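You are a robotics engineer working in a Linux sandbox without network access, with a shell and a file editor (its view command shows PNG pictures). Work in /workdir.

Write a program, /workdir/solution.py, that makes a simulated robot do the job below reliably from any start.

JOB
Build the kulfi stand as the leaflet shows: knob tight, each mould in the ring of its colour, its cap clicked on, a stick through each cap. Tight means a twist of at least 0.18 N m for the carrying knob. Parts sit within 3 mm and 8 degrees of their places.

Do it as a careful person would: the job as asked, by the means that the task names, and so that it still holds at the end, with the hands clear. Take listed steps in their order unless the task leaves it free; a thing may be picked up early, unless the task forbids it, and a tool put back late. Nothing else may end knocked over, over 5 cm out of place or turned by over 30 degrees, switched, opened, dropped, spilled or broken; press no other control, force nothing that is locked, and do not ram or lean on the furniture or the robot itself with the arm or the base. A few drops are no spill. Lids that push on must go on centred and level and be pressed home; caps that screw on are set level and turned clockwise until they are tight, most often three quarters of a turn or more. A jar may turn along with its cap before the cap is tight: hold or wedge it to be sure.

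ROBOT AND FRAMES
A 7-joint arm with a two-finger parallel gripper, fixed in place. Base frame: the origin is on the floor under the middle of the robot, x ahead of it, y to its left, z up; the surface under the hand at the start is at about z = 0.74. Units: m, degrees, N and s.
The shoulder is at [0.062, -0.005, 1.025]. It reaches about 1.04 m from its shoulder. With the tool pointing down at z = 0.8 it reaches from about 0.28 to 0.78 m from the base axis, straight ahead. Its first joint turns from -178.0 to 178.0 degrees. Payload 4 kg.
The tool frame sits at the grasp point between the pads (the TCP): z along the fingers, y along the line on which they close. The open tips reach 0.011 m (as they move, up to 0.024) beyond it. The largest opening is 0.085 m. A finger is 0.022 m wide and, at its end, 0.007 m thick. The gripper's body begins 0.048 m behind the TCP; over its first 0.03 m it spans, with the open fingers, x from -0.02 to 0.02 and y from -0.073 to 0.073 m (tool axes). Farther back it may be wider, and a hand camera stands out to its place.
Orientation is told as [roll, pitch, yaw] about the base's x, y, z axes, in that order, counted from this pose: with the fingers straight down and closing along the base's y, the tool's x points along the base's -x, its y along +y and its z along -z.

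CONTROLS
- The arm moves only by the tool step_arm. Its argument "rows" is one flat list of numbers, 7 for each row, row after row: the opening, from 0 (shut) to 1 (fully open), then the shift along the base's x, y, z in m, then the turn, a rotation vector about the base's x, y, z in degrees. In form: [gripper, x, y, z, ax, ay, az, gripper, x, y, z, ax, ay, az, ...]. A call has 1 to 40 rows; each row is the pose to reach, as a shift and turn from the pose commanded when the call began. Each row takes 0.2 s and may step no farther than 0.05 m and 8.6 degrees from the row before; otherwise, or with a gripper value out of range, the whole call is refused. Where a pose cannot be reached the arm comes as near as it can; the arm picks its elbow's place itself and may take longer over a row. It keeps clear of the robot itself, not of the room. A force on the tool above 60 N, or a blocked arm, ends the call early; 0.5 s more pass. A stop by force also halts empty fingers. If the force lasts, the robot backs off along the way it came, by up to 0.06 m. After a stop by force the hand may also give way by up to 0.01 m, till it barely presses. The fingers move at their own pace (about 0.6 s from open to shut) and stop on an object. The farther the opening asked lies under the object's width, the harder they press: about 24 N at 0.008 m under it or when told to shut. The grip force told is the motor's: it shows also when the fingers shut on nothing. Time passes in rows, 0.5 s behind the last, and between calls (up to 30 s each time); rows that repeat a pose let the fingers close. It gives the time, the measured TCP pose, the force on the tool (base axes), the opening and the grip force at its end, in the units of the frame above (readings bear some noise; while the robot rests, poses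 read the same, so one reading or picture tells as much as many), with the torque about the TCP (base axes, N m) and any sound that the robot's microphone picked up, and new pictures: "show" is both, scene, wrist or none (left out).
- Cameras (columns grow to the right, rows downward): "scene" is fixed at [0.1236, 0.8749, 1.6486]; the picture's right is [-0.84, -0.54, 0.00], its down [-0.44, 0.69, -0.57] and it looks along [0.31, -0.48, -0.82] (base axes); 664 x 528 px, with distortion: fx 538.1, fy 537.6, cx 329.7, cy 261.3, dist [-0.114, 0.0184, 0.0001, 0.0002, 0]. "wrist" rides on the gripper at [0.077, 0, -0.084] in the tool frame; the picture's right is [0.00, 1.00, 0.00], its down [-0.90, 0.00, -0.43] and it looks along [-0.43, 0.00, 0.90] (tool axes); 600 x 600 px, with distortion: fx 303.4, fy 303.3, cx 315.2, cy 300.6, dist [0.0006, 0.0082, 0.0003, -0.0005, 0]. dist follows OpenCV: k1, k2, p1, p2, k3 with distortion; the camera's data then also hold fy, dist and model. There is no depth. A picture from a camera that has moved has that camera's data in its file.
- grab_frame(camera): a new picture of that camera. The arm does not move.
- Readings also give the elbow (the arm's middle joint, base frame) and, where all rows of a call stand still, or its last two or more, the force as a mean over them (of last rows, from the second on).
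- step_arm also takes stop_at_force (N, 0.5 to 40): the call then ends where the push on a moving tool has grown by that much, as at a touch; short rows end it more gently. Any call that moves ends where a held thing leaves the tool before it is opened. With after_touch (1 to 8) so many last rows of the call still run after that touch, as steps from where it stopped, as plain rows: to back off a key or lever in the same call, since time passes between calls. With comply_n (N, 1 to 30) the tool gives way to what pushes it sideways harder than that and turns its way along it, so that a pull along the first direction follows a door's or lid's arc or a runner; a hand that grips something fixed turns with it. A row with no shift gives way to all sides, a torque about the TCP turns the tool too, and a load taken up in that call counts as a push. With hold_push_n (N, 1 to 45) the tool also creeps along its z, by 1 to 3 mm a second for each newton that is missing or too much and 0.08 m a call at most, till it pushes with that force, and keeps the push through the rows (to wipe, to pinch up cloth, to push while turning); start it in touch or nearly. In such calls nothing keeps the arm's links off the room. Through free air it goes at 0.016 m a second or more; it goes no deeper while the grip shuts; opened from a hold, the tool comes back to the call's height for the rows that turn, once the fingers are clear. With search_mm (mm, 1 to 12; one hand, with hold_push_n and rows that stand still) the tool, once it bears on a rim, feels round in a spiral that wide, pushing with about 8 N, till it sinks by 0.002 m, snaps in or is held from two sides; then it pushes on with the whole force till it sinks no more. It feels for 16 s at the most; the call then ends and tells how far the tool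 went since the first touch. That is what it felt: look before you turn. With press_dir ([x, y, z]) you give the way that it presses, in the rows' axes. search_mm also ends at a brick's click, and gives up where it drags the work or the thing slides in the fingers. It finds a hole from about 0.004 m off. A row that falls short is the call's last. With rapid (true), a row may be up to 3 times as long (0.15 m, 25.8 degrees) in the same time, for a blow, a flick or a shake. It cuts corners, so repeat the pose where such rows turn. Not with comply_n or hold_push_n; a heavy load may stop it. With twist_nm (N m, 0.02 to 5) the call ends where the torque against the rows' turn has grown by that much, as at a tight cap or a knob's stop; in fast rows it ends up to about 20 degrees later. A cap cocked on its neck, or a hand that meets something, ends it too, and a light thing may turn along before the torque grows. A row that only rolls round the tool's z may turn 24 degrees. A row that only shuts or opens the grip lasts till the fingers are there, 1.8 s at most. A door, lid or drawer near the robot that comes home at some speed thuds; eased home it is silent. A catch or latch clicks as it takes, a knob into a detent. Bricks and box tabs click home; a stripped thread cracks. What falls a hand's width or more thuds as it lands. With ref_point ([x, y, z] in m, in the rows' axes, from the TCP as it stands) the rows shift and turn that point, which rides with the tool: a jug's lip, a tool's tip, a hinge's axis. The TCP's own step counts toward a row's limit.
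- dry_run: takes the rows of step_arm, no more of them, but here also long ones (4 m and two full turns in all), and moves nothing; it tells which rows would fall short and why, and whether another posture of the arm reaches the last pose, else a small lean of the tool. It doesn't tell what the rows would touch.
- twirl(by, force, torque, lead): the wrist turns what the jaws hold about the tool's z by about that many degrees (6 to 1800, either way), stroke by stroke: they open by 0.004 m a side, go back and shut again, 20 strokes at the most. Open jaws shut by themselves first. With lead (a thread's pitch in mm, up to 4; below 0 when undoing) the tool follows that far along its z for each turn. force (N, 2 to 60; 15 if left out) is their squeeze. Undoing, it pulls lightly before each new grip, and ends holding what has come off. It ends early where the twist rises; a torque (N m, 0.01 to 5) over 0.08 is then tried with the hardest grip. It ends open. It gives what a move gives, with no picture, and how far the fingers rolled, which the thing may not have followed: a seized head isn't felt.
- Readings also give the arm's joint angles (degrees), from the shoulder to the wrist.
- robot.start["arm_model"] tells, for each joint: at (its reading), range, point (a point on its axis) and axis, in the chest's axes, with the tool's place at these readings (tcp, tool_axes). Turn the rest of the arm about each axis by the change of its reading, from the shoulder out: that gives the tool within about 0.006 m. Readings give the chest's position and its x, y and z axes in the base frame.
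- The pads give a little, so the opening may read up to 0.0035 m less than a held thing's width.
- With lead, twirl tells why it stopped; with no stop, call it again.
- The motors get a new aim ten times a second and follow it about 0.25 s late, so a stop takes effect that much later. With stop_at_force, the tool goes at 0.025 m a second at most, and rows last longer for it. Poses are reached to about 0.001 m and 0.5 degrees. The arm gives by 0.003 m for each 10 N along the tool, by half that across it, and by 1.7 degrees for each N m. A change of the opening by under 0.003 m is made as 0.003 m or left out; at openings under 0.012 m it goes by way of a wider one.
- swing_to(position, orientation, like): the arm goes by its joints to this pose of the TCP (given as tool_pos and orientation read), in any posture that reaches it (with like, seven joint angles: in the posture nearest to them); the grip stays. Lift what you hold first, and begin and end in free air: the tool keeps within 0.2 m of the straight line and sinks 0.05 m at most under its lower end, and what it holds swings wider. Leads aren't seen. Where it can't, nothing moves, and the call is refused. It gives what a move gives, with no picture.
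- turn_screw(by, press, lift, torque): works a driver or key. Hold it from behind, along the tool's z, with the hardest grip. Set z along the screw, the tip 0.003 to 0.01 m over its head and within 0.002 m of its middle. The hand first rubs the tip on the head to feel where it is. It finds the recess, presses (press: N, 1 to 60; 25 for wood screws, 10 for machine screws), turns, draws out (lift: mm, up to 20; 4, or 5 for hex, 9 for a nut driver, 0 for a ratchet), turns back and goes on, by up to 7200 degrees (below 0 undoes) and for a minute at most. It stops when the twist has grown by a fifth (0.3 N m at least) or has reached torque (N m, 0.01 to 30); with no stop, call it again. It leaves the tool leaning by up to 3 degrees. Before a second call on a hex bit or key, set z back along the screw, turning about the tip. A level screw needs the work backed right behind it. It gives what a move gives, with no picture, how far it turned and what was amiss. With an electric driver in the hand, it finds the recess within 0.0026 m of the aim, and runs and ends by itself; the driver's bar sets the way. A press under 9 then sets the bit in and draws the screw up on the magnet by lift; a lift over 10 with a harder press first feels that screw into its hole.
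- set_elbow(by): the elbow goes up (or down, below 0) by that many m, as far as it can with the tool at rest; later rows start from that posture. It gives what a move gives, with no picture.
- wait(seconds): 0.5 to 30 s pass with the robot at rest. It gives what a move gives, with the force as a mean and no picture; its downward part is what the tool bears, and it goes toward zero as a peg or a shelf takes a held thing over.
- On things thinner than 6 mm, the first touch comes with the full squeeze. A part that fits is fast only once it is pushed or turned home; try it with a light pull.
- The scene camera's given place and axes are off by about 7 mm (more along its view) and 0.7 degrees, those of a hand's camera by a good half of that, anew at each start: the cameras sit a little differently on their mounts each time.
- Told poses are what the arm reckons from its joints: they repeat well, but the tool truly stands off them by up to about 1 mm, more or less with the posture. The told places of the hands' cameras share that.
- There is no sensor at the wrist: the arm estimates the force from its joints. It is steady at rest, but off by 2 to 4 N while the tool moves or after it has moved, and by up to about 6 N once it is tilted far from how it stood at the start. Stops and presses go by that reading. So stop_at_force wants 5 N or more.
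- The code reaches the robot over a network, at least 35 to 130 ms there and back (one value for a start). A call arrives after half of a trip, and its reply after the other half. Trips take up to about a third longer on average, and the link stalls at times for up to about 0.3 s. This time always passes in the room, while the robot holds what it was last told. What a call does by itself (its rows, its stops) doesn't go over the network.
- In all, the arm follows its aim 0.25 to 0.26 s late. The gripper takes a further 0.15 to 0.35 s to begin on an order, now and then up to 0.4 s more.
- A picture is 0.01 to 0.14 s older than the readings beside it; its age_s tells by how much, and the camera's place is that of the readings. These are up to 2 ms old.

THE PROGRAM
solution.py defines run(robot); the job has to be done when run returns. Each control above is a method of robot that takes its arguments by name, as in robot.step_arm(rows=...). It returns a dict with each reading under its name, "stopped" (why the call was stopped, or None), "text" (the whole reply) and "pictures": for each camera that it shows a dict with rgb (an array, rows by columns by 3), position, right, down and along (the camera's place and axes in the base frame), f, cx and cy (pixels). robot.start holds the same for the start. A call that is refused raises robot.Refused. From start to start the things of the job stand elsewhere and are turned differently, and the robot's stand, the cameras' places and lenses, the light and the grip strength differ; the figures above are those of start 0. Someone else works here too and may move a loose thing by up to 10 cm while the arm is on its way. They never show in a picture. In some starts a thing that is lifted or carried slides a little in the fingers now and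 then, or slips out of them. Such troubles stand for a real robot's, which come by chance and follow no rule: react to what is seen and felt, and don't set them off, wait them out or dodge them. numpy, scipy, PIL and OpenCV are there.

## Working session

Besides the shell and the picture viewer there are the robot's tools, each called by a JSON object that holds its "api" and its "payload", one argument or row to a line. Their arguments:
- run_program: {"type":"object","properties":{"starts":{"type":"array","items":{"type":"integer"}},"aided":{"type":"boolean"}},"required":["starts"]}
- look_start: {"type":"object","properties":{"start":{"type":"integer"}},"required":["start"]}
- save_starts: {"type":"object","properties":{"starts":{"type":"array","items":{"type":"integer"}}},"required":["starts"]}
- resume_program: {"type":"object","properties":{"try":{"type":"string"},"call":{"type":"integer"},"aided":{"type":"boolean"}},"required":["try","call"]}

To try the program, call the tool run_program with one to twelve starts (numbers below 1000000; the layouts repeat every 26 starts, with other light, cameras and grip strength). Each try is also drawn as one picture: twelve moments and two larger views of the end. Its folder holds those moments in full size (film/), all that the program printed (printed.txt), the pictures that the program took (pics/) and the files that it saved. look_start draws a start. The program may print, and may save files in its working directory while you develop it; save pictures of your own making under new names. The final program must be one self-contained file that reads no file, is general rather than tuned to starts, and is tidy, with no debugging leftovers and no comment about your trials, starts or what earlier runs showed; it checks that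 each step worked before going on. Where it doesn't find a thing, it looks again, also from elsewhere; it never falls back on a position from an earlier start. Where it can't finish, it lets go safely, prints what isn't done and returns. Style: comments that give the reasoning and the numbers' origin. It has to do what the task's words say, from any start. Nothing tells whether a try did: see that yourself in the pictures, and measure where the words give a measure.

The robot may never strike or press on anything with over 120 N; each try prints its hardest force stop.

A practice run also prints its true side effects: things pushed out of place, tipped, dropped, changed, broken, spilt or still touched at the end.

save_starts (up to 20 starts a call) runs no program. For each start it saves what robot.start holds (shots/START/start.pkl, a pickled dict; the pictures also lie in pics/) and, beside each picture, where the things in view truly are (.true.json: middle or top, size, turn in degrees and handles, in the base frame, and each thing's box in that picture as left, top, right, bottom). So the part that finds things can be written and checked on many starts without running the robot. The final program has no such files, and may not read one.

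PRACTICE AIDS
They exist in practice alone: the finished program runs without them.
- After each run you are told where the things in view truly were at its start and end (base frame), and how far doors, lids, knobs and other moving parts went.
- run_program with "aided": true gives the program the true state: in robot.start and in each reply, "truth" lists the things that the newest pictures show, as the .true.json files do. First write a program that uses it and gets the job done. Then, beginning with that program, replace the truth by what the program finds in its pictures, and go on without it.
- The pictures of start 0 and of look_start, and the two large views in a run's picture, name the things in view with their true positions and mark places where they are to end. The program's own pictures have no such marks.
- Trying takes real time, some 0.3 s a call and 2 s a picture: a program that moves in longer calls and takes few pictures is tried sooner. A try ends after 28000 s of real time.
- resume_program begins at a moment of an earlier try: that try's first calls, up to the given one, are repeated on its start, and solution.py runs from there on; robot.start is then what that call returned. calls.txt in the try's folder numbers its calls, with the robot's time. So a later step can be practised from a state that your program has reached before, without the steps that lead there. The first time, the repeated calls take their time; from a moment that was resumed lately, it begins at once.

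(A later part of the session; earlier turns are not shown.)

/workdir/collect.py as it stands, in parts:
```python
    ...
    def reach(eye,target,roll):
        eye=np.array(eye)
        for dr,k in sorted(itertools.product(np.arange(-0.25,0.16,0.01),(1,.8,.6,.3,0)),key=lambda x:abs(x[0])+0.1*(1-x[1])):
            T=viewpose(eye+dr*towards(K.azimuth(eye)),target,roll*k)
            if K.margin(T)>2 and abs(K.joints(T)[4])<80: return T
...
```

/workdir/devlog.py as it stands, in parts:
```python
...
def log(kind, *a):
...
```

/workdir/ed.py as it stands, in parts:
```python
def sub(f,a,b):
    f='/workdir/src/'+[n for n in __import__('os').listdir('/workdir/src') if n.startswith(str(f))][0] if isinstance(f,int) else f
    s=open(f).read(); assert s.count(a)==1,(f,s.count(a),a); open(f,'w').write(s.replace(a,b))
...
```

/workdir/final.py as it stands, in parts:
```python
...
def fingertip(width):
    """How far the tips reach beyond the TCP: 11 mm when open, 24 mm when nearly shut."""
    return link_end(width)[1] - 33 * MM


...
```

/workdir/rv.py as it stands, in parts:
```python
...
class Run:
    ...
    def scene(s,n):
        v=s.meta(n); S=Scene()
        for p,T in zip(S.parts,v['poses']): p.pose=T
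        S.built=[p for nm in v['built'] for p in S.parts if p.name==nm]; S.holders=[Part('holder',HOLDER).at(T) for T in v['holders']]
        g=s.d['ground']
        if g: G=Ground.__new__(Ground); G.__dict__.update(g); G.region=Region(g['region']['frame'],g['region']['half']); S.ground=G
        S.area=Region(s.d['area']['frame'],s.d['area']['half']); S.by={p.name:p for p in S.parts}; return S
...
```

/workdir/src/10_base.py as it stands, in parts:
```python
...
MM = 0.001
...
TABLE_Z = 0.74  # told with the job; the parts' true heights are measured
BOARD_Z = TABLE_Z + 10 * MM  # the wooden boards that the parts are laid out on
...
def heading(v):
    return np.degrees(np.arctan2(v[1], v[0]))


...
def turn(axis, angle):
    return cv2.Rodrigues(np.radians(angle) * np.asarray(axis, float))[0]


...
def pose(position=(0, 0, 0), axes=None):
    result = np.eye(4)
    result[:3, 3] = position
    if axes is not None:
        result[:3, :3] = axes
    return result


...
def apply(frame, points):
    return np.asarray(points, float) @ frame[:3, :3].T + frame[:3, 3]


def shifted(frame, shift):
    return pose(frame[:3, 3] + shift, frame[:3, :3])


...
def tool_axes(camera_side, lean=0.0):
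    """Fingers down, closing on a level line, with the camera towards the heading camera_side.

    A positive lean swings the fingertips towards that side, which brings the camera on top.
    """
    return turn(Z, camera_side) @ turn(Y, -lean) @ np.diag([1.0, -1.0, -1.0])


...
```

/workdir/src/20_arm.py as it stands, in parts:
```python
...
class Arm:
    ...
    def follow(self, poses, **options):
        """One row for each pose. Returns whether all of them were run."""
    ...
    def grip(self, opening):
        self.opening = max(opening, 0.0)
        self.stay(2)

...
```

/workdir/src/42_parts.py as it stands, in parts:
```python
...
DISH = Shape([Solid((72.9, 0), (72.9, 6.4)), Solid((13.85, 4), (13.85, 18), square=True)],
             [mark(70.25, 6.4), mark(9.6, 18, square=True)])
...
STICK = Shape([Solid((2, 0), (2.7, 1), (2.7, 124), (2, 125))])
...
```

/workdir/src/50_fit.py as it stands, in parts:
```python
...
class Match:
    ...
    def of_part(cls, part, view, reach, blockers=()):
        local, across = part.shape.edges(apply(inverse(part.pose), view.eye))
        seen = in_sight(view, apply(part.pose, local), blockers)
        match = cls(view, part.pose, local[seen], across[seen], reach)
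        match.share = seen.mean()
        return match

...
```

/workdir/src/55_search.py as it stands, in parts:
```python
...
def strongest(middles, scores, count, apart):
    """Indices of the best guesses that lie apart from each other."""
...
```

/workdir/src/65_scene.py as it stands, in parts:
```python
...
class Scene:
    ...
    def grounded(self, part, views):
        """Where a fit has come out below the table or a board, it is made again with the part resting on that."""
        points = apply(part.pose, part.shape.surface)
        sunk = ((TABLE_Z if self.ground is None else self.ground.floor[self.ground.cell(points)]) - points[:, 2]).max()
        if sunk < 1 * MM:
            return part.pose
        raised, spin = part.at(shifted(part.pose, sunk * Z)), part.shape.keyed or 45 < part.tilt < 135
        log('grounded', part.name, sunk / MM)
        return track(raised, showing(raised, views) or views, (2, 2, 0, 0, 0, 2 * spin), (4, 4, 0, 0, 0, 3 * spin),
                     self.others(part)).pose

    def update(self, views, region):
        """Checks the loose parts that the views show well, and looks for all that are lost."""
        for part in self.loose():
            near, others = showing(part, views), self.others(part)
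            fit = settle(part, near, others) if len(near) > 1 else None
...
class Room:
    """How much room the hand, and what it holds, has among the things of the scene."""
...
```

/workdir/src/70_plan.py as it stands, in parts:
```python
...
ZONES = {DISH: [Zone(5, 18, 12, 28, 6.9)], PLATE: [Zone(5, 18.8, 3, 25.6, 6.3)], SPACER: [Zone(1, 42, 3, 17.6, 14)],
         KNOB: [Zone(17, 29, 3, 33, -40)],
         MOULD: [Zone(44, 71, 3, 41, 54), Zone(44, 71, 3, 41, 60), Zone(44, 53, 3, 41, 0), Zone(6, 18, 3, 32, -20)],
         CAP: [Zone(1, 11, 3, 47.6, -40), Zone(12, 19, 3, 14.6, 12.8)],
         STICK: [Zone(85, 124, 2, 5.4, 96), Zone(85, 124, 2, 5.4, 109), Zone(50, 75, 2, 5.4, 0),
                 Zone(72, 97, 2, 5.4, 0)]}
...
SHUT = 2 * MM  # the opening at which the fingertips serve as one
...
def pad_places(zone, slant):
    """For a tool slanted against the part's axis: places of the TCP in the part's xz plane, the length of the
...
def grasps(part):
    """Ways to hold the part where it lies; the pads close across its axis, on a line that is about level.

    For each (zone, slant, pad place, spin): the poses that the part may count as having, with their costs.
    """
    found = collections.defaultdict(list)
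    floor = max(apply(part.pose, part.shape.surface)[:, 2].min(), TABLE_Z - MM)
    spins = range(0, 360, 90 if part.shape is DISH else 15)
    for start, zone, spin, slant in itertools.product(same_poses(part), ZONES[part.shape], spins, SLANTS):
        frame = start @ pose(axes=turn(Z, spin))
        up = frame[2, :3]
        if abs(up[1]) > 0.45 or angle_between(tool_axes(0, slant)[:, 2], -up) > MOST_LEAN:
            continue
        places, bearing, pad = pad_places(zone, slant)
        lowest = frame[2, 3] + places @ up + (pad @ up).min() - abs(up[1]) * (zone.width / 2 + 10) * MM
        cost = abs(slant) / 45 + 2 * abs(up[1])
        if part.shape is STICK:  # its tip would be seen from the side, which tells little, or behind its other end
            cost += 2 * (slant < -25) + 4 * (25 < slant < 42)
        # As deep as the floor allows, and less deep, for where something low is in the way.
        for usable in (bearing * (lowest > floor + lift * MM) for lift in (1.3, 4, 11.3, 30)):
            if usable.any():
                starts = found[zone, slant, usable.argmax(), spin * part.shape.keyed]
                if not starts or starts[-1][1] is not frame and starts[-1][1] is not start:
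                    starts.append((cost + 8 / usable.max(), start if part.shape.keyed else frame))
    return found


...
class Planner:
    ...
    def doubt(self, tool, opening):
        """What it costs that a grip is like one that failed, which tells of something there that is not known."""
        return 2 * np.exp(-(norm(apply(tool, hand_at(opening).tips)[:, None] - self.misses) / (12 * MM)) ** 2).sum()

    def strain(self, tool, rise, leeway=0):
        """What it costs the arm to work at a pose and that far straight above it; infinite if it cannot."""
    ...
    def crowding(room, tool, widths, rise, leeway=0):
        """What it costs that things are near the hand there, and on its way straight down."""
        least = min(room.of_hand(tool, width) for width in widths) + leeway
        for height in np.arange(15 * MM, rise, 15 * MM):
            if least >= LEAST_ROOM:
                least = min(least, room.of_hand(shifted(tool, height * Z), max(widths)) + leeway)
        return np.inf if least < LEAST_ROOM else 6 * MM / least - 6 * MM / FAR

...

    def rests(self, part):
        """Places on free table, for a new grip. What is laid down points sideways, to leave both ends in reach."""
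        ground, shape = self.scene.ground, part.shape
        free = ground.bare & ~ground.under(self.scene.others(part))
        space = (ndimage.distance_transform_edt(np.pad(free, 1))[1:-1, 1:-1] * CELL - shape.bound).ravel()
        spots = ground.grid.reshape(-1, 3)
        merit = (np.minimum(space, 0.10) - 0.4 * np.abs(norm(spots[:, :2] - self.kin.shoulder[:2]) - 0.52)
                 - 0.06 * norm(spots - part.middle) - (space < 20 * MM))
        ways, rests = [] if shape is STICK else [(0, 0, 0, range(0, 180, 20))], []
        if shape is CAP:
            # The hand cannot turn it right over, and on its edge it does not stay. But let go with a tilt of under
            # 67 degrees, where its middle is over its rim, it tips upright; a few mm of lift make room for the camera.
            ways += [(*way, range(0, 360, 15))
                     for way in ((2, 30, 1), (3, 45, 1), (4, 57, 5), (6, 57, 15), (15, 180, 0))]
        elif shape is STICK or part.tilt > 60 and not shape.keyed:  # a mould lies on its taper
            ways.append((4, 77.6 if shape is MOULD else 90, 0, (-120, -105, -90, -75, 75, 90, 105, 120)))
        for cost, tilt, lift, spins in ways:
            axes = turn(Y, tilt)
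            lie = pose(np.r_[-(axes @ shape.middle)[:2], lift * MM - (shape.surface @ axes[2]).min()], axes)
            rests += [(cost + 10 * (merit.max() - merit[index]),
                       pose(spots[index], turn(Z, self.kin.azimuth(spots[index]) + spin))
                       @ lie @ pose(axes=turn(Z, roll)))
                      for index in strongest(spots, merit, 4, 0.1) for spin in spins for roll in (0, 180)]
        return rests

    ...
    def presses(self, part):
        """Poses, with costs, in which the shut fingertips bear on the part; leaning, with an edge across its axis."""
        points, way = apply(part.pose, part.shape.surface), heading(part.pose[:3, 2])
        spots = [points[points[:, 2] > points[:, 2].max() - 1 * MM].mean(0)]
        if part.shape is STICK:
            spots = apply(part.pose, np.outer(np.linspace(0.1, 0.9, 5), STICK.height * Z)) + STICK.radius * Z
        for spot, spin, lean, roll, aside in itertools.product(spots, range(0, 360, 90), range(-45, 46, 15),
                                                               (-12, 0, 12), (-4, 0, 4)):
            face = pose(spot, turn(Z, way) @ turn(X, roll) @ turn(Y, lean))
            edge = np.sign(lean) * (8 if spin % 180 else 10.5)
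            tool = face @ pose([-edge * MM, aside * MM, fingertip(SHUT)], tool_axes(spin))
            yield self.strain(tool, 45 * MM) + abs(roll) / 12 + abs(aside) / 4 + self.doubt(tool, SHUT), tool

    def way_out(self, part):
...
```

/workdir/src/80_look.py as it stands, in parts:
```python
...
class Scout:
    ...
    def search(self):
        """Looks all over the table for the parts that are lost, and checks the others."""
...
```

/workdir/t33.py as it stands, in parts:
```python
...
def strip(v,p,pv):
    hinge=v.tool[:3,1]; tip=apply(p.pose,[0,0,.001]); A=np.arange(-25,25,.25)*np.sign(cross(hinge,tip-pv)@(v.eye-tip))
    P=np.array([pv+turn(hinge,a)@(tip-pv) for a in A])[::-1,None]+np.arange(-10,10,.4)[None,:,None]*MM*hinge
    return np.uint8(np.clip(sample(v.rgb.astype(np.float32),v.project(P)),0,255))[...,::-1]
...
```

```bash
cd /workdir; sed -n 120,214p src/50_fit.py; cat src/20_arm.py | sed -n 75,158p
```

```text
        self.part, self.motion = part.at(self.pose), self.pose @ inverse(part.pose)
        self.matches = [found for _, found in match(2)]
        self.seen, self.support = self.evidence(views)

    def evidence(self, views):
        """How much these views show, in whole views of one part, and what share of those edges is met."""
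        matches = [found for found in self.matches if found.view in views]
        support = np.concatenate([found.support() for found in matches])
        return sum(found.share for found in matches), support.sum() / (len(support) + 3)


def track(part, views, usual, unusual, blockers=(), **how):
    """The fit within the usual spread, unless one within the unusual is better: by the more, the less is seen."""
    near, far = Fit(part, views, usual, blockers, **how), Fit(part, views, unusual, blockers, wide=True, **how)
    near.other, far.other = far, near
    return far if far.support > near.support + 0.08 / np.clip(near.seen, 0.1, 0.8) else near


def colour_slopes(view, points):
    """Along a line of points: the change of each colour per pixel, and the steps in pixels."""
    pixels = view.project(points)
    steps = np.gradient(pixels, axis=0)
    return (sample(smooth(view), pixels + unit(steps)) - sample(smooth(view), pixels - unit(steps))) / 2, steps


def peaks(values):
    return values == ndimage.maximum_filter1d(values, 7)


def bamboo(view, pixels):
    """How much the colour at the pixels is a stick's, from 0 to 1."""
    return np.exp(-(norm(unit(sample(smooth(view), pixels) / view.mount.grey) - BAMBOO) / 0.1) ** 2)


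def stick_slide(stick, view):
    """How far a held stick has slid along itself. Between the pads it is dark, up to where its upper end shows.

    The end's face may be lit or not, which moves its edge by 5 mm: a slide that is shorter is not told.
    """
    far_side = -unit(((view.eye - stick.middle) @ stick.pose[:3, :3]) * [1, 1, 0])
    slides = np.arange(-22, 4, 0.1) * MM
    slopes = colour_slopes(view, apply(stick.pose, STICK.radius * far_side + (STICK.height + slides[:, None]) * Z))[0]
    rise = slopes.max(1)
    ends = slides[peaks(rise) & (rise > max(8, 0.4 * rise.max()))]
    return ends[0] if len(ends) and norm(slopes[slides > -5 * MM]).max() < 10 else 0.0


def stick_swivel(stick, view, pivot):
    """How far a held stick has swivelled about the line on which the pads close.

    That leaves it on much the same line in the picture, so only its tip tells: an edge, with flanks and no
    other edge all the way from the fingertips up to it.
    """
    hinge, sight = view.tool[:3, 1], view.eye - stick.pose[:3, 3]
    radius, height = STICK.solids[0].profile[1]
    tip = apply(stick.pose, radius * unit((sight @ stick.pose[:3, :3]) * [1, 1, 0]) + height * Z)
    if angle_between(sight, stick.pose[:3, 2]) > 58 or not in_sight(view, tip[None])[0]:
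        return 0.0

    def likeness(end):
        line = np.linspace(end, pivot, 500)
        slope, steps = map(norm, colour_slopes(view, line))
        flanks = np.mean([Match(view, np.eye(4), line + radius * side, 0 * line + side, 2).support(1.3)
                          for side in (hinge, -hinge)], axis=0)
        way = np.cumsum(steps)  # the tip's own blur reaches 3 px in
        faults = np.maximum(slope - 3, 0) * (0.12 * steps * (way > 3) + 0.3 * peaks(slope) * (way > 1.5))
        return ((flanks - 0.4) * steps - faults)[in_sight(view, line + 5 * MM * hinge)].sum()

    end_on = angle_between(tip - pivot, pivot - view.eye)
    angles = np.arange(-min(end_on, 22), 22, 0.1) * np.sign(cross(hinge, tip - pivot) @ sight)
    tips = np.array([pivot + turn(hinge, angle) @ (tip - pivot) for angle in angles])
    edge = norm(colour_slopes(view, tips)[0])
    return angles[max(np.flatnonzero(peaks(edge)),
                      key=lambda i: likeness(tips[i]) + 2.5 * np.sqrt(min(edge[i], 25)) - 0.2 * abs(angles[i]))]


def stick_in_gap(stick, view):
    """The pose of a stick that points away from the camera, so that its tip shows only in the gap between the pads.

    It was taken off the table by the pads' corners, which let it swing both ways. Its tip is a round edge, with
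    bamboo all the way up to it.
    """
    hinge, tip, pivot = view.tool[:3, 1], apply(stick.pose, 1 * MM * Z), apply(stick.pose, 110 * MM * Z)
    end_on = angle_between(tip - pivot, pivot - view.eye)
    hinge = hinge * np.sign(cross(hinge, tip - pivot) @ (view.eye - tip))
    side = unit(cross(hinge, tip - pivot))
    swings = np.array(list(itertools.product(np.arange(max(4 - end_on, -15), 15, 0.2), np.arange(-2.4, 2.5, 0.15))))
    tips = pivot + Rotation.from_rotvec(swings @ [hinge, side], degrees=True).apply(tip - pivot)
    ends, root = view.project(tips), view.project(pivot)
    likeness = (bamboo(view, np.linspace(root, ends, 100)) - 0.5).mean(0) * norm(ends - root)
    radius, outwards = STICK.radius * view.focal[0] / norm(tip - view.eye), heading(ends.mean(0) - root)
    rim = [norm(sample(smooth(view), ends + (radius + 1) * way) - sample(smooth(view), ends + (radius - 1) * way))
           for way in (towards(outwards + angle)[:2] for angle in range(-80, 81, 20))]
    best = np.argmax(np.log(np.add(rim, 3)).mean(0) + 0.25 * likeness - np.abs(swings) @ [0.01, 0.03])
    return turned_about(stick.pose, pivot, turn(swings[best] @ [hinge, side], 1))
    """Moves the tool through poses. Rows count from the pose last commanded, which is not told, so aim tracks it."""

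    FULL_OPENING = 0.085
    GIVE = 0.68 * MM  # for each newton; measured as the tool's lag behind its aim when it presses down

    def __init__(self, robot):
        self.robot = robot
        self.kin = Kinematics(robot.start)
        self.reply = robot.start
        self.opening = self.FULL_OPENING
        self.aim = self.tool
        self.clicks = 0

    @property
    def tool(self):
        axes = Rotation.from_euler("xyz", self.reply["orientation"], degrees=True).as_matrix()
        return pose(self.reply["tool_pos"], axes @ np.diag([-1.0, 1.0, -1.0]))

    @property
    def width(self):
        return self.reply["width"]

    @property
    def force(self):
        return np.array(self.reply["force"])

    @property
    def torque(self):
        return np.array(self.reply["ft_torque"])

    def call(self, control, **arguments):
        try:
            self.reply = getattr(self.robot, control)(**arguments)
        except self.robot.Refused as refusal:
            raise Setback(f"the robot refused a move ({refusal})") from refusal
        self.clicks += bool(re.search(r"heard.*(snap|click)", self.reply["text"]))

    def follow(self, poses, **options):
        """One row for each pose. Returns whether all of them were run."""
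        for first in range(0, len(poses), 40):
            batch = poses[first:first + 40]
            rows = [[min(self.opening / self.FULL_OPENING, 1.0), *(p[:3, 3] - self.aim[:3, 3]),
                     *rotvec(p[:3, :3] @ self.aim[:3, :3].T)] for p in batch]
            self.call("step_arm", rows=np.ravel(rows).tolist(), **options)
            if self.reply["stopped"] or "out of reach" in self.reply["text"]:
                self.aim = self.tool
                return False
            self.aim = shifted(self.tool, -self.GIVE * self.force[2] * Z) if "hold_push_n" in options else batch[-1]
        return True

    def through(self, waypoints, step=0.03, swing=7.0, **options):
        """Straight lines through the waypoints, at most step metres and swing degrees a row (0.2 s)."""
        poses, last = [], self.aim
        for waypoint in waypoints:
            distance, angle = gap(last, waypoint)
            count = int(max(distance / step, angle / swing) * 0.99) + 1
            poses += [blend(last, waypoint, (i + 1) / count) for i in range(count)]
            last = waypoint
        return self.follow(poses, **options)

    def line(self, target, step=0.03, **options):
        return self.through([target], step, **options)

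    def rise(self, height, step=0.01, **options):
        return self.line(self.kin.drawn_in(shifted(self.aim, height * Z)), step, **options)

    def stay(self, rows=1, **options):
        return self.follow([self.aim] * rows, **options)

    def ease(self):
        """Takes any push off, so that the hand does not spring forward when it comes free."""
        if gap(self.aim, self.tool)[0] > 1 * MM:
            self.line(self.tool, 5 * MM)

    def grip(self, opening):
        self.opening = max(opening, 0.0)
        self.stay(2)

    def swing(self, target):
        """Goes to a pose by the joints, ending with the elbow up."""
        axes = target[:3, :3] @ np.diag([-1.0, 1.0, -1.0])
        self.call("swing_to", position=target[:3, 3].tolist(), like=self.kin.joints(target).tolist(),
                  orientation=Rotation.from_matrix(axes).as_euler("xyz", degrees=True).tolist())
        self.aim = self.tool
```

```bash
cd /workdir; cat devlog.py; cat sm.py; cat mk.sh; ls runs | awk -F_ '{print $1}' | uniq -c | tr '\n' ' '; df -h . | tail -1
```

```text
# ---- DEV ONLY
import pickle, time as _time, traceback as _tb
np.set_printoptions(precision=2, suppress=True, linewidth=200)
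_LOG = open('log.txt', 'w'); _SNAP = []
def _p(*a): print('%6.1f' % B.arm.reply['time'], *a, file=_LOG, flush=True)
_N = {'kulfi stand': 'stand', 'carrying knob': 'knob', 'bamboo stick': 'stick'}
def _err(part):
    T = [t for t in (_TRUTH[0] or []) if part.name.startswith(_N.get(t['name'], t['name'].replace('mould cap', 'cap')))]
    if not T: return ''
    t = min(T, key=lambda t: norm(part.middle - t['centre']))
    return 'err %s tilt %.1f/%s' % (((part.middle - t['centre']) / MM).round(1), part.tilt, t['tilt'])
_LAST = {}; _CUR = [None]; _TRUTH = [None]; _CALLS = [0]; _PICS = [0]
_call = Arm.call
def _c(self, control, **a):
    _call(self, control, **a); _CALLS[0] += 1
    if self.reply.get('pictures'):
        _TRUTH[0] = self.reply.get('truth'); _PICS[0] += 1
        for t in _TRUTH[0] or []:
            o = _LAST.get(t['name']); _LAST[t['name']] = t
            if o and o['centre'][2] > .735 and 'stick' not in t['name'] and norm(np.subtract(o['centre'], t['centre'])) > 0.004 and not (_CUR[0] or '').startswith(_N.get(t['name'], t['name'].replace('mould cap', 'cap'))):
                _p('   TRUTH moved', t['name'], o['centre'], t['centre'], t['tilt'], 'pic', _PICS[0])
    odd = [l for l in self.reply['text'].split('\n') if not re.match(r'(time|mean force|joints allow|tool_pos|orientation|force|ft_torque|width|gripper_force|joint angles|elbow|chest)', l) and 'picture' not in l and '.png' not in l and l.strip()]
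    odd = [l for l in odd if not re.match(r'(ran|Ran|done|Done)', l)]
    if odd: _p('   call', _CALLS[0], '|'.join(odd).replace('the force on the tool changed by as much as was asked','FORCE').split('; the commanded pose')[0][:300])
Arm.call = _c
def log(kind, *a):
    arm = B.arm
    if kind == 'exc':
        _p(_tb.format_exc())
    elif kind == 'find':
        _p('find', a[0], np.array(a[1:5]), a[5].middle.round(3) * 1000, _err(a[5]), 'pic', _PICS[0])
    elif kind == 'move':
        part, m, final = a; _CUR[0] = part.name
        _p('==', part.name, 'final' if final else 'REST', 'cost %.1f' % m.cost, '' if m is NO_MOVE else 'slant %.0f w %.0f/%.0f tcp %s' % (angle_between(m.tool[:3, 2], -Z) * np.sign(m.tool[2, 0]), m.width / MM, m.opening / MM, (m.tool[:3, 3] / MM).round()), 'call', _CALLS[0])
    elif a and isinstance(a[0], Fit):
        f = a[0]; _p('  ', kind, 'pic', _PICS[0], f.change.round(1), 'sup %.2f/%.2f seen %.1f' % (f.support, getattr(f, 'other', f).support, f.seen), _err(f.part), *a[1:])
        v = B.view; _SNAP.append((kind, _PICS[0], f.part.name, f.pose))
    elif kind == 'confirm':
        if a[1] + 0.5 * a[2] < 0.8: _p('   confirm', a[0].name, np.array(a[1:]), 'pic', _PICS[0], _err(a[0]))
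    elif kind == 'at grasp':
        _p('   at grasp', ((arm.tool - a[1])[:3, 3] / MM), 'F', arm.force)
    elif kind == 'closed':
        _p('   closed %.1f' % (arm.width / MM), arm.reply['gripper_force'], 'F', arm.force)
    elif kind == 'placed':
        p = a[0]; _p('   placed', ((inverse(p.carrier.pose @ p.seat) @ p.pose)[:3, 3] / MM).round(1), _err(p), *a[1:])
    elif kind == 'text':
        _p('   z %.1f' % ((arm.tool[2, 3] - TABLE_Z) / MM), 'F', arm.force, 'T', arm.torque, 'w %.1f' % (arm.width / MM), *a)
    else:
        _p('  ', kind, *[round(x, 2) if isinstance(x, float) else x for x in a], 'F', arm.force)
_VIEWS = []
_look = Scout.look
def _l(self):
    v = _look(self); P = self.arm.reply['pictures']['wrist']
    _VIEWS.append({k: x for k, x in P.items() if k != 'rgb'} | dict(n=_PICS[0], call=_CALLS[0], width=v.width, truth=_TRUTH[0], poses=[p.pose for p in self.scene.parts], built=[p.name for p in self.scene.built], held=self.held and (self.held.name, self.held.pose), holders=[h.pose for h in self.scene.holders]))
    return v
Scout.look = _l
_run = run
def run(robot):
    t0 = _time.process_time()
    try: _run(robot)
    except Exception as e:
        _p(_tb.format_exc()); print('EXC', repr(e)[:200])
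    finally:
        g = B.scene.ground
        pickle.dump(dict(views=_VIEWS, snaps=_SNAP, mount=B.mount.__dict__, area=B.scene.area and B.scene.area.__dict__, ground=g and g.__dict__ | dict(region=g.region.__dict__), start={k: v for k, v in robot.start.items() if k != 'pictures'}), open('dev.pkl', 'wb'))
        _p('END calls', _CALLS[0], 'pics', _PICS[0], 'cpu %.0f' % (_time.process_time() - t0))
_init = Scout.__init__
def _i(self, robot):
    global B
    B = self; _init(self, robot)
Scout.__init__ = _i
_nm = Planner.next_move
def _n(self, part):
    _VIEWS.append(dict(_VIEWS[-1] if _VIEWS else {}, n=1000 + _CALLS[0], call=_CALLS[0], poses=[p.pose for p in self.scene.parts], built=[p.name for p in self.scene.built], holders=[h.pose for h in self.scene.holders], held=None))
    return _nm(self, part)
Planner.next_move = _n
import sys,glob,re,numpy as np
run=sys.argv[1] if len(sys.argv)>1 and sys.argv[1]!='-' else sorted(glob.glob('runs/*'))[-1][5:8]
N=int(sys.argv[2]) if len(sys.argv)>2 else 10
for d in sorted(glob.glob(f'runs/{run}_start*'),key=lambda d:int(d.split('start')[1])):
    out=[];cur='';tw=[];pr=[]
    for l in open(d+'/log.txt'):
        l=re.sub(' +',' ',l.strip())
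        if '==' in l:
            cur=l.split('== ')[1].split(' final')[0].split(' REST')[0].replace('stick for the','st')
            if 'REST' in l: out.append(l.split()[0]+' REST '+cur)
            continue
        if ' stroke ' in l: tw.append(l.split()[-1].replace('0.','.')); last=l.split()[-3]; continue
        if 'pressed' in l: pr.append(str(round(float(re.search(r'F \[(.*?)\]',l)[1].split()[2])))); continue
        m=re.search(r'err \[(.*?)\] tilt ([\d.]+)/(\d+)',l)
        bad=m and re.search(' (held|stand|carrier|placed) pic',l) and (np.abs(np.array(m[1].split(),float)*[1,1,.7]).max()>2.2 or abs(float(m[2])-float(m[3]))>3 or 'held' in l and 4<float(m[3])<60)
        if bad or re.search('SETBACK|searched|TRUTH|thud|crack|gone|Error|END|around|undone|DROP',l): out.append(f'[{cur}] '*('END' not in l)+re.sub(r' F \[.*','',l)[:140])
    print('#',d.split('start')[1],'tw',' '.join(tw[-7:]),len(tw),tw and last,'press',' '.join(pr),out[-1] if out and 'END' in out[-1] else '')
    for l in [o for o in out if 'END' not in o][:N]: print('   ',l)
#!/bin/bash
cd /workdir; for f in src/*.py; do cat $f; echo; echo; done > solution.py; cat devlog.py >> solution.py; python -m py_compile solution.py
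      1 002       1 004       1 005       3 006       2 007      12 008       3 009       6 010       1 011       1 012       4 013       1 014       8 015       1 016       1 017      12 018      12 019       2 020       1 021       1 022       1 023       8 024       1 025       1 026       1 027      12 028      10 029       1 030       1 031       1 032      10 033 /dev/vda        252G  4.5G   77G   6% /
```

```bash
cd /workdir; cat > st.py <<'E'
"""python st.py RUN...: what became of each slanted stick grip"""
import sys,glob,re
for run in sys.argv[1:]:
  for d in sorted(glob.glob(f'runs/{run}_start*/log.txt')):
    on=False;s=''
    for l in list(open(d))+['== end']:
        l=re.sub(' +',' ',l.strip())
        if '==' in l:
            if on: print(d.split('/')[1].replace('_start',':'),s[:230])
            m=re.search(r'stick for.*(final|REST) cost ([\d.]+) slant (-?\d+) w (\S+) tcp (\[.*\]) call (\d+)',l)
            on=bool(m) and abs(int(m[3]))>=20
            if on: s=f'c{m[6]} {m[1][0]} s{m[3]} '
        elif on:
            if 'closed' in l: s+='w'+l.split()[2]+' '
            elif 'held pic' in l:
                m=re.search(r'err \[(.*?)\] tilt ([\d.]+)/(\d+)',l); s+='h'+(f'({m[1].strip()})' if m else '')+' '
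            elif 'SETBACK' in l: s+='<'+re.sub(r'the stick for the \w+ cap ?','',l.split('SETBACK ')[1].split(' F [')[0])[:14]+'> '
            elif 'lowered' in l: s+='L%.0f '%float(re.search(r'\[(.*?)\]',l)[1].split()[2])
            elif 'placed' in l: s+='PLACED '
            elif 'thud' in l: s+='thud '
E
python st.py 018 019 020 021 022 023 024 025 026 027 028 029
```

```text
018:11 c571 f s23 w5.6 h(-18.2 -17.5 2.8) <has slid in th> h(-18.9 -16.3 3.) h(-23.6 -6.2 -5.4) h(-27. -6.3 -4.5) L-4 PLACED 
018:4 c405 f s-60 w5.6 <there is no fr> h(0.2 0.7 -1.6) <there is no fr> h(0.4 0.8 -1.4) <there is no fr> h(0.4 0.6 -0.5) <there is no fr> h(0.5 0.6 -0.5) <there is no fr> h(0.5 0.6 -0.5) <there is no fr> h(0.4 0.6 -0.7) <there is no fr
019:29 c683 R s90 <the fingers me> 
019:29 c699 R s90 <the fingers me> 
019:37 c606 R s90 w5.6 h(-1.7 -1.4 -3.) 
024:52 c538 R s90 w5.2 h(1.4 -1.7 3.3) L3 
024:52 c554 f s45 w5.2 <is not in the > 
024:52 c578 f s45 w5.2 h(1. -0.4 -0.8) h(2. 0.2 -0.7) L79 L78 h(4.7 0. -2.) L70 L68 h(7.7 -0.7 -3.9) <has slid in th> h(7.9 -0.3 -3.8) h(8.1 1.5 -3.3) h(7.6 2. -3.7) L67 L59 h(12.7 -0.2 -5.1) L57 L-5 thud PLACED 
024:52 c639 f s60 <is not in the > 
024:52 c661 R s90 w5.2 h(0.6 -1.7 1.1) <has slid in th> h(0.6 -1.7 1.) h(1.9 -4.6 1.2) <has slid in th> h(1.9 -4.6 1.3) h(-3.9 -3. 1.8) L0 
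024:52 c738 f s45 w5.6 h(0. 0. -0.2) h(-0.1 0.3 -0.6) L75 L74 h(0.9 0.2 -1.) L75 L74 h(-0.2 -0.5 -2.4) L74 L73 h(12.6 -5.7 3.8) <has slid in th> h(7. -2.6 0.1) h(-0. 1.5 -2.5) <has slid in th> h(0.1 0.3 -2.5) h(0.3 -1. -2.5) h(-0.1 -0.4 
024:52 c806 R s98 w5.6 h(-0.4 -0.2 -0.1) L-0 
024:52 c822 f s45 w5.6 h(-0.3 0.2 -1.3) h(0.1 -0.8 -1.1) L0 PLACED 
024:52 c851 f s45 w5.2 h(0.9 0.5 -1.6) h(0.3 -0.3 -1.9) L-1 PLACED PLACED PLACED PLACED 
024:53 c509 f s-68 w5.1 <the arm stoppe> 
024:53 c532 f s-68 w5.1 h(-0.6 -2.4 -0.8) h(-0.1 -2.2 -0.3) L1 PLACED 
024:55 c437 R s98 w5.2 h(-0.7 0.8 -0.3) L3 
024:55 c452 f s45 w5.2 h(-0.7 -0.3 -0.6) h(-0.2 -0.3 0.4) L1 PLACED 
024:55 c516 f s45 w5.2 thud <the arm stoppe> 
024:55 c540 f s45 w5.6 <is not in the > 
024:55 c564 f s45 w5.2 h(1.8 2.6 -0.9) <has slid in th> h(1.6 2.7 -0.9) h(-0.4 -0.2 0.2) <has slid in th> h(-0.4 -0.2 0.1) h(-0.2 -0.1 0.2) h(-0.8 0.5 0.6) L1 PLACED 
024:58 c577 R s90 <is not in the > 
024:59 c444 R s98 <is not in the > 
024:59 c465 R s-90 w5.3 h(0.7 0.2 2.3) L-0 
024:59 c481 R s-90 w5.6 h(1.1 0.6 -10.8) L-0 
024:59 c539 R s90 w5.6 h(-0. 0.4 0.1) L-0 
024:59 c556 f s45 w5.6 h(-0.1 -0.2 -0.) h(0.4 -0.1 -0.4) L1 PLACED 
024:59 c592 f s52 <is not in the > 
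024:61 c495 R s90 w5.0 h(0.1 -0.7 1.3) L2 
024:61 c511 f s45 w5.8 h(-0.6 0.4 -1.3) h(-0.6 0.7 -1.3) L-1 PLACED 
024:62 c434 f s68 w5.5 h(-0.6 0.1 0.1) h(-0.6 -0.2 0.4) L1 PLACED 
027:52 c27 R s82 w5.2 h(-0.4 -0.9 -0.) L-1 
027:52 c43 f s45 w5.6 <is not in the > 
027:52 c101 f s52 w5.2 h(-0.2 0.4 1.) h(-0.7 -0.3 1.3) L2 PLACED 
028:109 c778 R s82 w5.1 h L-1 
028:109 c794 f s45 w5.1 h h L83 L82 h <has slid in th> h h h L2 PLACED 
```

View /workdir/start0/pics/000_scene.png

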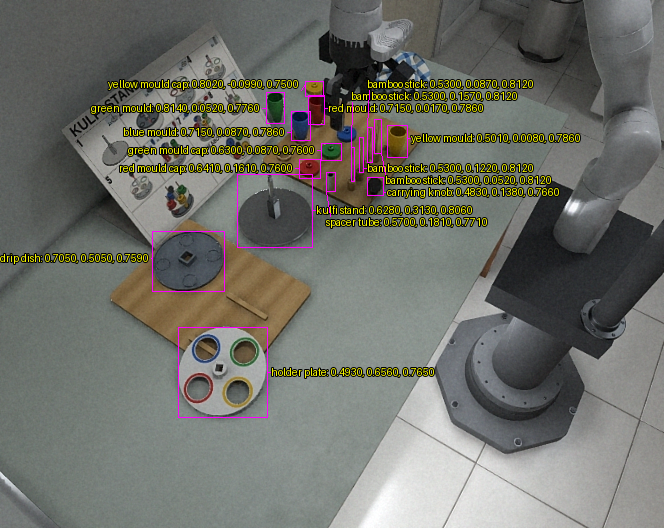

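```bash
cd /workdir; cat rv.py; sed -n 1,74p src/20_arm.py; grep -n "def strongest" -A12 src/*.py | cut -d- -f3- 
```

```text
from dev import *
from t2 import overlay
class Run:
    def __init__(s,name):
        s.dir=sorted(glob.glob(f'/workdir/runs/{name}' if '_' in name else f'/workdir/runs/*_start{name}'))[-1]; s.d=d=pickle.load(open(s.dir+'/dev.pkl','rb')); s.m=Mount(); s.m.__dict__.update(d['mount']); s.K=Kinematics(d['start']); s.V={}
    def meta(s,n): return [v for v in s.d['views'] if v['n']==n][0]
    def view(s,n):
        if n not in s.V:
            v=s.meta(n); s.V[n]=View(v|dict(rgb=cv2.imread(sorted(glob.glob(s.dir+'/pics/*_wrist.png'),key=lambda f:int(f.split('/')[-1].split('_')[0]))[n-1-max(w['n'] for w in s.d['views'] if w['n']<1000)])[...,::-1]),s.m,v['width'])
        return s.V[n]
    def scene(s,n):
        v=s.meta(n); S=Scene()
        for p,T in zip(S.parts,v['poses']): p.pose=T
        S.built=[p for nm in v['built'] for p in S.parts if p.name==nm]; S.holders=[Part('holder',HOLDER).at(T) for T in v['holders']]
        g=s.d['ground']
        if g: G=Ground.__new__(Ground); G.__dict__.update(g); G.region=Region(g['region']['frame'],g['region']['half']); S.ground=G
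        S.area=Region(s.d['area']['frame'],s.d['area']['half']); S.by={p.name:p for p in S.parts}; return S
    def draw(s,n,size=600,centre=None,half=None,kinds=None,dots=True):
        v=s.view(n); by={p.name:p for p in parts_of_the_job()}; sn=[x for x in s.d['snaps'] if x[1]==n and (kinds is None or x[0] in kinds)]
        if half is None: c,h=np.array([300,300.]),300
        else:
            c3=apply(sn[-1][3],by[sn[-1][2]].shape.middle if centre is None else np.array(centre)*MM); c=v.project(c3); h=half*MM*v.focal[0]/norm(c3-v.eye)
        k=size/2/h; M=np.array([[k,0,size/2-k*c[0]],[0,k,size/2-k*c[1]]]); im=cv2.warpAffine(v.rgb[...,::-1].copy(),M,(size,size),flags=cv2.INTER_CUBIC)
        im=cv2.convertScaleAbs(im,alpha=235/max(np.percentile(im,97),30))
        for j,(kind,_,name,T) in enumerate(sn if dots else []):
            p,a=by[name].shape.edges(apply(inverse(T),v.eye))
            for q in v.project(apply(T,p))*k+M[:,2]:
                if np.isfinite(q).all() and abs(q).max()<9999: cv2.circle(im,(int(q[0]*16),int(q[1]*16)),16,(255,0,255) if kind=='held' else (0,255,0),-1,cv2.LINE_AA,4)
        cv2.putText(im,str(n),(5,20),0,.6,(0,255,255),2); return im
if __name__=='__main__':
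    R=Run(sys.argv[1]); ns=sys.argv[2:]; mont([R.draw(int(n),600 if len(ns)<3 else 480) for n in ns],'v/a.png',min(3,len(ns)))
# ---------------------------------------------------------------- the arm

class Kinematics:
    """The arm with its elbow straight up (third joint at zero), which is the posture it is kept in."""

    # Well inside the joints' ranges. Near zero at the fourth the arm is stretched, and at the sixth its wrist flips.
    LOW = np.array([-170, -20, -1, 17, -125, 14, -160])
    HIGH = np.array([170, 115, 1, 138, 125, 112, 160])

    def __init__(self, start):
        model = start["arm_model"]
        points = np.array(model["point"])
        self.shoulder = np.array(start["chest position"]) + [*points[0, :2], points[1, 2]]
        self.upper = norm(points[3] - points[1])
        self.fore = norm(points[5] - points[3])
        self.hand = norm(points[5] - model["tcp"])

    def azimuth(self, point):
        return heading(np.asarray(point)[:2] - self.shoulder[:2])

    def radius(self, point):
        return norm(np.asarray(point)[:2] - self.shoulder[:2])

    def joints(self, tool):
        """Joint angles for a tool pose; an arm that is too short comes out stretched."""
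        along = tool[:3, 2]
        wrist = tool[:3, 3] - self.hand * along - self.shoulder
        cosine = (wrist @ wrist - self.upper ** 2 - self.fore ** 2) / (2 * self.upper * self.fore)
        elbow = np.arccos(np.clip(cosine, -1, 1))
        lift = (np.arctan2(np.hypot(wrist[0], wrist[1]), wrist[2])
                - np.arctan2(self.fore * np.sin(elbow), self.upper + self.fore * np.cos(elbow)))
        swing = heading(wrist)
        forearm = np.sin(lift + elbow) * towards(swing) + np.cos(lift + elbow) * Z
        hinge = unit(cross(forearm, along))
        return np.array([swing, np.degrees(lift), 0.0, np.degrees(elbow),
                         signed_angle(towards(swing + 90), hinge, -forearm), angle_between(forearm, along),
                         signed_angle(hinge, -tool[:3, 1], -along)])

    def margin(self, tool):
        """Degrees left to the nearest joint limit; below zero the pose is not to be used."""
        q = self.joints(tool)
        return np.delete(np.minimum(q - self.LOW, self.HIGH - q), 2).min()

    def polar(self, tool):
        """A pose as azimuth, radius, height, lean (a level rotation vector) and spin about the fingers."""
        azimuth = self.azimuth(tool[:3, 3])
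        axes = turn(Z, -azimuth) @ tool[:3, :3]
        lean = shortest_turn(-Z, axes[:, 2])
        last_joint = self.joints(tool)[6]
        spin = last_joint + wrap(heading(lean.T @ axes[:, 0]) - last_joint)
        return np.array([azimuth, self.radius(tool[:3, 3]), tool[2, 3], *rotvec(lean), spin])

    def from_polar(self, values):
        azimuth, radius, height, *lean, spin = values
        return pose([*(self.shoulder + radius * towards(azimuth))[:2], height],
                    turn(Z, azimuth) @ turn(lean, 1) @ tool_axes(spin))

    def drawn_in(self, tool):
        """The pose, moved level towards the shoulder as far as it takes to be in reach."""
        inwards = -towards(self.azimuth(tool[:3, 3] - self.hand * tool[:3, 2]))
        for _ in range(300):
            if self.joints(tool)[3] >= self.LOW[3] - 4:
                break
            tool = shifted(tool, 1.5 * MM * inwards)
        return tool

    def arc(self, start, end):
        """Poses from start to end, round the shoulder, spinning the way that does not wind the wrist up."""
        a, b = self.polar(start), self.polar(end)
        count = int(np.ceil(max(gap(start, end)[0] / 0.025, np.abs(b - a).max() / 6.0, 1)))
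        return [self.drawn_in(self.from_polar(a + (b - a) * i / count)) for i in range(1, count)] + [end]


class Arm:
src/55_search.py:84:def strongest(middles, scores, count, apart):
    """Indices of the best guesses that lie apart from each other."""
    left, chosen = np.argsort(-scores), []
    while len(left) and len(chosen) < count:
        chosen.append(left[0])
        left = left[norm(middles[left] - middles[left[0]]) > apart]
    return chosen


def resting_guesses(part, views, region, step, axes, highest):
    """Middles and axes for every likely place and way of resting, with the underside between the table and highest."""
    shape = part.shape
    axes = np.array(resting_axes(shape) if axes is None else axes)
```

```bash
cd /workdir; cat ed.py; cat > e.py <<'E'
from ed import *
sub(70,'''    spins = range(0, 360, 90 if part.shape is DISH else 15)
    for start''','''    # As deep as the floor allows, and less deep, for where something low is in the way. A stick may jut out.
    levels = [floor + lift * MM for lift in (1.3, 4, 11.3, 30)] + [TABLE_Z + 2 * MM] * (part.shape is STICK)
    spins = range(0, 360, 90 if part.shape is DISH else 15)
    for start''')
sub(70,'''        if part.shape is STICK:  # its tip would be seen from the side, which tells little, or behind its other end
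            cost += 2 * (slant < -25) + 4 * (25 < slant < 42)
        # As deep as the floor allows, and less deep, for where something low is in the way.
        for usable in (bearing * (lowest > floor + lift * MM) for lift in (1.3, 4, 11.3, 30)):
''','''        for usable in (bearing * (lowest > level) for level in levels):
''')
sub(70,'''    def rests(self, part):
        """Places on free table, for a new grip. What is laid down points sideways, to leave both ends in reach."""
        ground, shape''','''    def ledges(self, stick):
        """Places where a stick juts out 40 mm over a board's edge, costed by the slanted grip that is to follow.

        On a flat floor, slanted pads would get it only by their corners, between which it swivels at a touch.
        """
        grid, room, rests = self.scene.ground.grid, Room(self.scene, [stick]), []
        depth, nearest = ndimage.distance_transform_edt(grid[..., 2] == BOARD_Z, return_indices=True)
        spots, beyond = grid[depth == 5], grid[tuple(nearest)][depth == 5]
        corner = ndimage.maximum_filter(depth, 15)[depth == 5] < 11.5  # there the outline is least certain
        for index in strongest(spots, 1.0 - corner, 40, 0.03):
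            lie = (pose(spots[index] + STICK.radius * Z, turn(Z, heading(beyond[index] - spots[index])) @ turn(Y, 90))
                   @ pose(-STICK.middle))
            if not corner[index] and room.of_part(STICK, shifted(lie, 12 * MM * Z)) > 11 * MM:
                tool = lie @ pose(110 * MM * Z, tool_axes(180, -37.5))
                cost = self.strain(tool, 45 * MM) + self.crowding(room, shifted(tool, 12 * MM * Z), [20 * MM], 60 * MM)
                rests += [(cost + self.doubt(tool, 20 * MM), lie @ pose(axes=turn(Z, roll))) for roll in (0, 180)]
        return rests

    def rests(self, part):
        """Places on free table, for a new grip. What is laid down points sideways, to leave both ends in reach."""
        if part.shape is STICK:
            return self.ledges(part)
        ground, shape''')
sub(70,'''        ways, rests = [] if shape is STICK else [(0, 0, 0, range(0, 180, 20))], []''','''        ways, rests = [(0, 0, 0, range(0, 180, 20))], []''')
sub(70,'''        elif shape is STICK or part.tilt > 60 and''','''        elif part.tilt > 60 and''')
sub(70,'''        points, way = apply(part.pose, part.shape.surface), heading(part.pose[:3, 2])
        spots = [points[points[:, 2] > points[:, 2].max() - 1 * MM].mean(0)]
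        if part.shape is STICK:
            spots = apply(part.pose, np.outer(np.linspace(0.1, 0.9, 5), STICK.height * Z)) + STICK.radius * Z
        for spot, spin, lean, roll, aside in itertools.product(spots, range(0, 360, 90), range(-45, 46, 15),
                                                               (-12, 0, 12), (-4, 0, 4)):
            face = pose(spot, turn(Z, way) @ turn(X, roll) @ turn(Y, lean))
            edge = np.sign(lean) * (8 if spin % 180 else 10.5)
            tool = face @ pose([-edge * MM, aside * MM, fingertip(SHUT)], tool_axes(spin))
            yield self.strain(tool, 45 * MM) + abs(roll) / 12 + abs(aside) / 4 + self.doubt(tool, SHUT), tool
''','''        points = apply(part.pose, part.shape.surface)
        for roll in range(-36, 37, 12):
            axes = turn(Z, heading(part.pose[:3, 2])) @ turn(X, roll)
            heights = points @ axes[:, 2]
            spots = [points[heights > heights.max() - 1 * MM].mean(0)]
            if part.shape is STICK:
                spots = apply(part.pose, np.linspace(0.1 * Z, 0.9 * Z, 5) * STICK.height) + STICK.radius * axes[:, 2]
            for spot, spin, lean, aside in itertools.product(spots, range(0, 360, 90), range(-45, 46, 15), (-4, 0, 4)):
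                edge = np.sign(lean) * (8 if spin % 180 else 10.5)
                face = pose(spot, axes @ turn(Y, lean))
                tool = face @ pose([-edge * MM, aside * MM, fingertip(SHUT)], tool_axes(spin))
                yield self.strain(tool, 45 * MM) + abs(roll) / 12 + abs(aside) / 4 + self.doubt(tool, SHUT), tool
''')
E
python e.py; cat dev.py | head -20; grep -n "def tool_axes" -A5 src/10_base.py
cat > t61.py <<'E'
from rv import *
import time
for z in ZONES[STICK][:2]:
  for s in (-22.5,-30,-37.5,-45,-52.5,-60,0):
    pl,b,pad=pad_places(z,s); up=np.array([1.,0,0]); 
    if tool_axes(0,s)[:,2]@up>0: up=-up
    low=pl@up+(pad@up).min()
    print(z.limit,s,up,[ (round((b*(low>l*MM)).max(),1), (pl[(b*(low>l*MM)).argmax()]/MM).round()) for l in (-1.4,-10.7,-99)])
E
export OMP_NUM_THREADS=1 OPENBLAS_NUM_THREADS=1; python t61.py
```

```text
def sub(f,a,b):
    f='/workdir/src/'+[n for n in __import__('os').listdir('/workdir/src') if n.startswith(str(f))][0] if isinstance(f,int) else f
    s=open(f).read(); assert s.count(a)==1,(f,s.count(a),a); open(f,'w').write(s.replace(a,b))
def between(f,a,b,new):
    f='/workdir/src/'+[n for n in __import__('os').listdir('/workdir/src') if n.startswith(str(f))][0] if isinstance(f,int) else f
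    s=open(f).read(); i=s.index(a); j=s.index(b,i+1) if b else len(s); open(f,'w').write(s[:i]+new+s[j:])
import glob,pickle,time,sys
for _f in sorted(glob.glob('/workdir/src/*.py')): exec(compile(open(_f).read(),_f,'exec'))
from mont import mont
np.set_printoptions(precision=3,suppress=True,linewidth=200)
def load(run):
    d=pickle.load(open(f'/workdir/runs/{run}/data.pkl','rb')); m=Mount(); V=[]
    for s in d['shots']:
        v=View(s,m,s['width']); m.note(s['tool'],v.told); v.tag=s['tag']; v.s=s; V.append(v)
    return d,m,V
RUNS=['007_start18','007_start19']+['008_start%d'%i for i in (0,3,4,5,8,11,14,16,20,22,23,25)]
STAT=[]
NAMES={'kulfi stand':'stand','carrying knob':'knob','bamboo stick':'stick 1'}
def myname(n): return NAMES.get(n,n.replace('mould cap','cap'))
def log(*a):
    if a[0]=='find': STAT.append(a[1:])
    else: print(*a)
110:def tool_axes(camera_side, lean=0.0):
111-    """Fingers down, closing on a level line, with the camera towards the heading camera_side.
112-
113-    A positive lean swings the fingertips towards that side, which brings the camera on top.
114-    """
115-    return turn(Z, camera_side) @ turn(Y, -lean) @ np.diag([1.0, -1.0, -1.0])
96 -22.5 [1. 0. 0.] [(np.float64(3.9), array([ 17.,   0., 122.])), (np.float64(21.7), array([  8.,   0., 122.])), (np.float64(23.9), array([  3.,   0., 122.]))]
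96 -30 [1. 0. 0.] [(np.float64(4.0), array([ 19.,   0., 122.])), (np.float64(21.3), array([ 10.,   0., 122.])), (np.float64(23.9), array([  5.,   0., 122.]))]
96 -37.5 [1. 0. 0.] [(np.float64(4.0), array([ 21.,   0., 121.])), (np.float64(21.0), array([ 12.,   0., 121.])), (np.float64(23.8), array([  8.,   0., 121.]))]
96 -45 [1. 0. 0.] [(np.float64(4.1), array([ 22.,   0., 120.])), (np.float64(20.8), array([ 13.,   0., 120.])), (np.float64(23.6), array([ 11.,   0., 120.]))]
96 -52.5 [1. 0. 0.] [(np.float64(4.3), array([ 23.,   0., 118.])), (np.float64(21.0), array([ 14.,   0., 118.])), (np.float64(22.9), array([ 11.,   0., 118.]))]
96 -60 [1. 0. 0.] [(np.float64(4.6), array([ 24.,   0., 117.])), (np.float64(20.7), array([ 15.,   0., 117.])), (np.float64(21.6), array([ 12.,   0., 117.]))]
96 0 [1. 0. 0.] [(np.float64(14.2), array([ 10.,   0., 120.])), (np.float64(24.9), array([  0.,   0., 120.])), (np.float64(24.9), array([  0.,   0., 120.]))]
109 -22.5 [1. 0. 0.] [(np.float64(3.8), array([ 17.,   0., 135.])), (np.float64(11.1), array([  8.,   0., 135.])), (np.float64(12.6), array([  3.,   0., 135.]))]
109 -30 [1. 0. 0.] [(np.float64(3.7), array([ 19.,   0., 135.])), (np.float64(10.9), array([ 10.,   0., 135.])), (np.float64(12.6), array([  5.,   0., 135.]))]
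109 -37.5 [1. 0. 0.] [(np.float64(3.2), array([ 21.,   0., 134.])), (np.float64(11.0), array([ 12.,   0., 134.])), (np.float64(12.6), array([  8.,   0., 134.]))]
109 -45 [1. 0. 0.] [(np.float64(0.0), array([  5.,   0., 133.])), (np.float64(11.5), array([ 13.,   0., 133.])), (np.float64(12.8), array([ 11.,   0., 133.]))]
109 -52.5 [1. 0. 0.] [(np.float64(0.0), array([  7.,   0., 131.])), (np.float64(12.1), array([ 14.,   0., 131.])), (np.float64(12.4), array([ 12.,   0., 131.]))]
109 -60 [1. 0. 0.] [(np.float64(0.0), array([  9.,   0., 130.])), (np.float64(12.2), array([ 15.,   0., 130.])), (np.float64(12.3), array([ 14.,   0., 130.]))]
109 0 [1. 0. 0.] [(np.float64(7.9), array([ 10.,   0., 133.])), (np.float64(14.3), array([  0.,   0., 133.])), (np.float64(14.3), array([  0.,   0., 133.]))]
```

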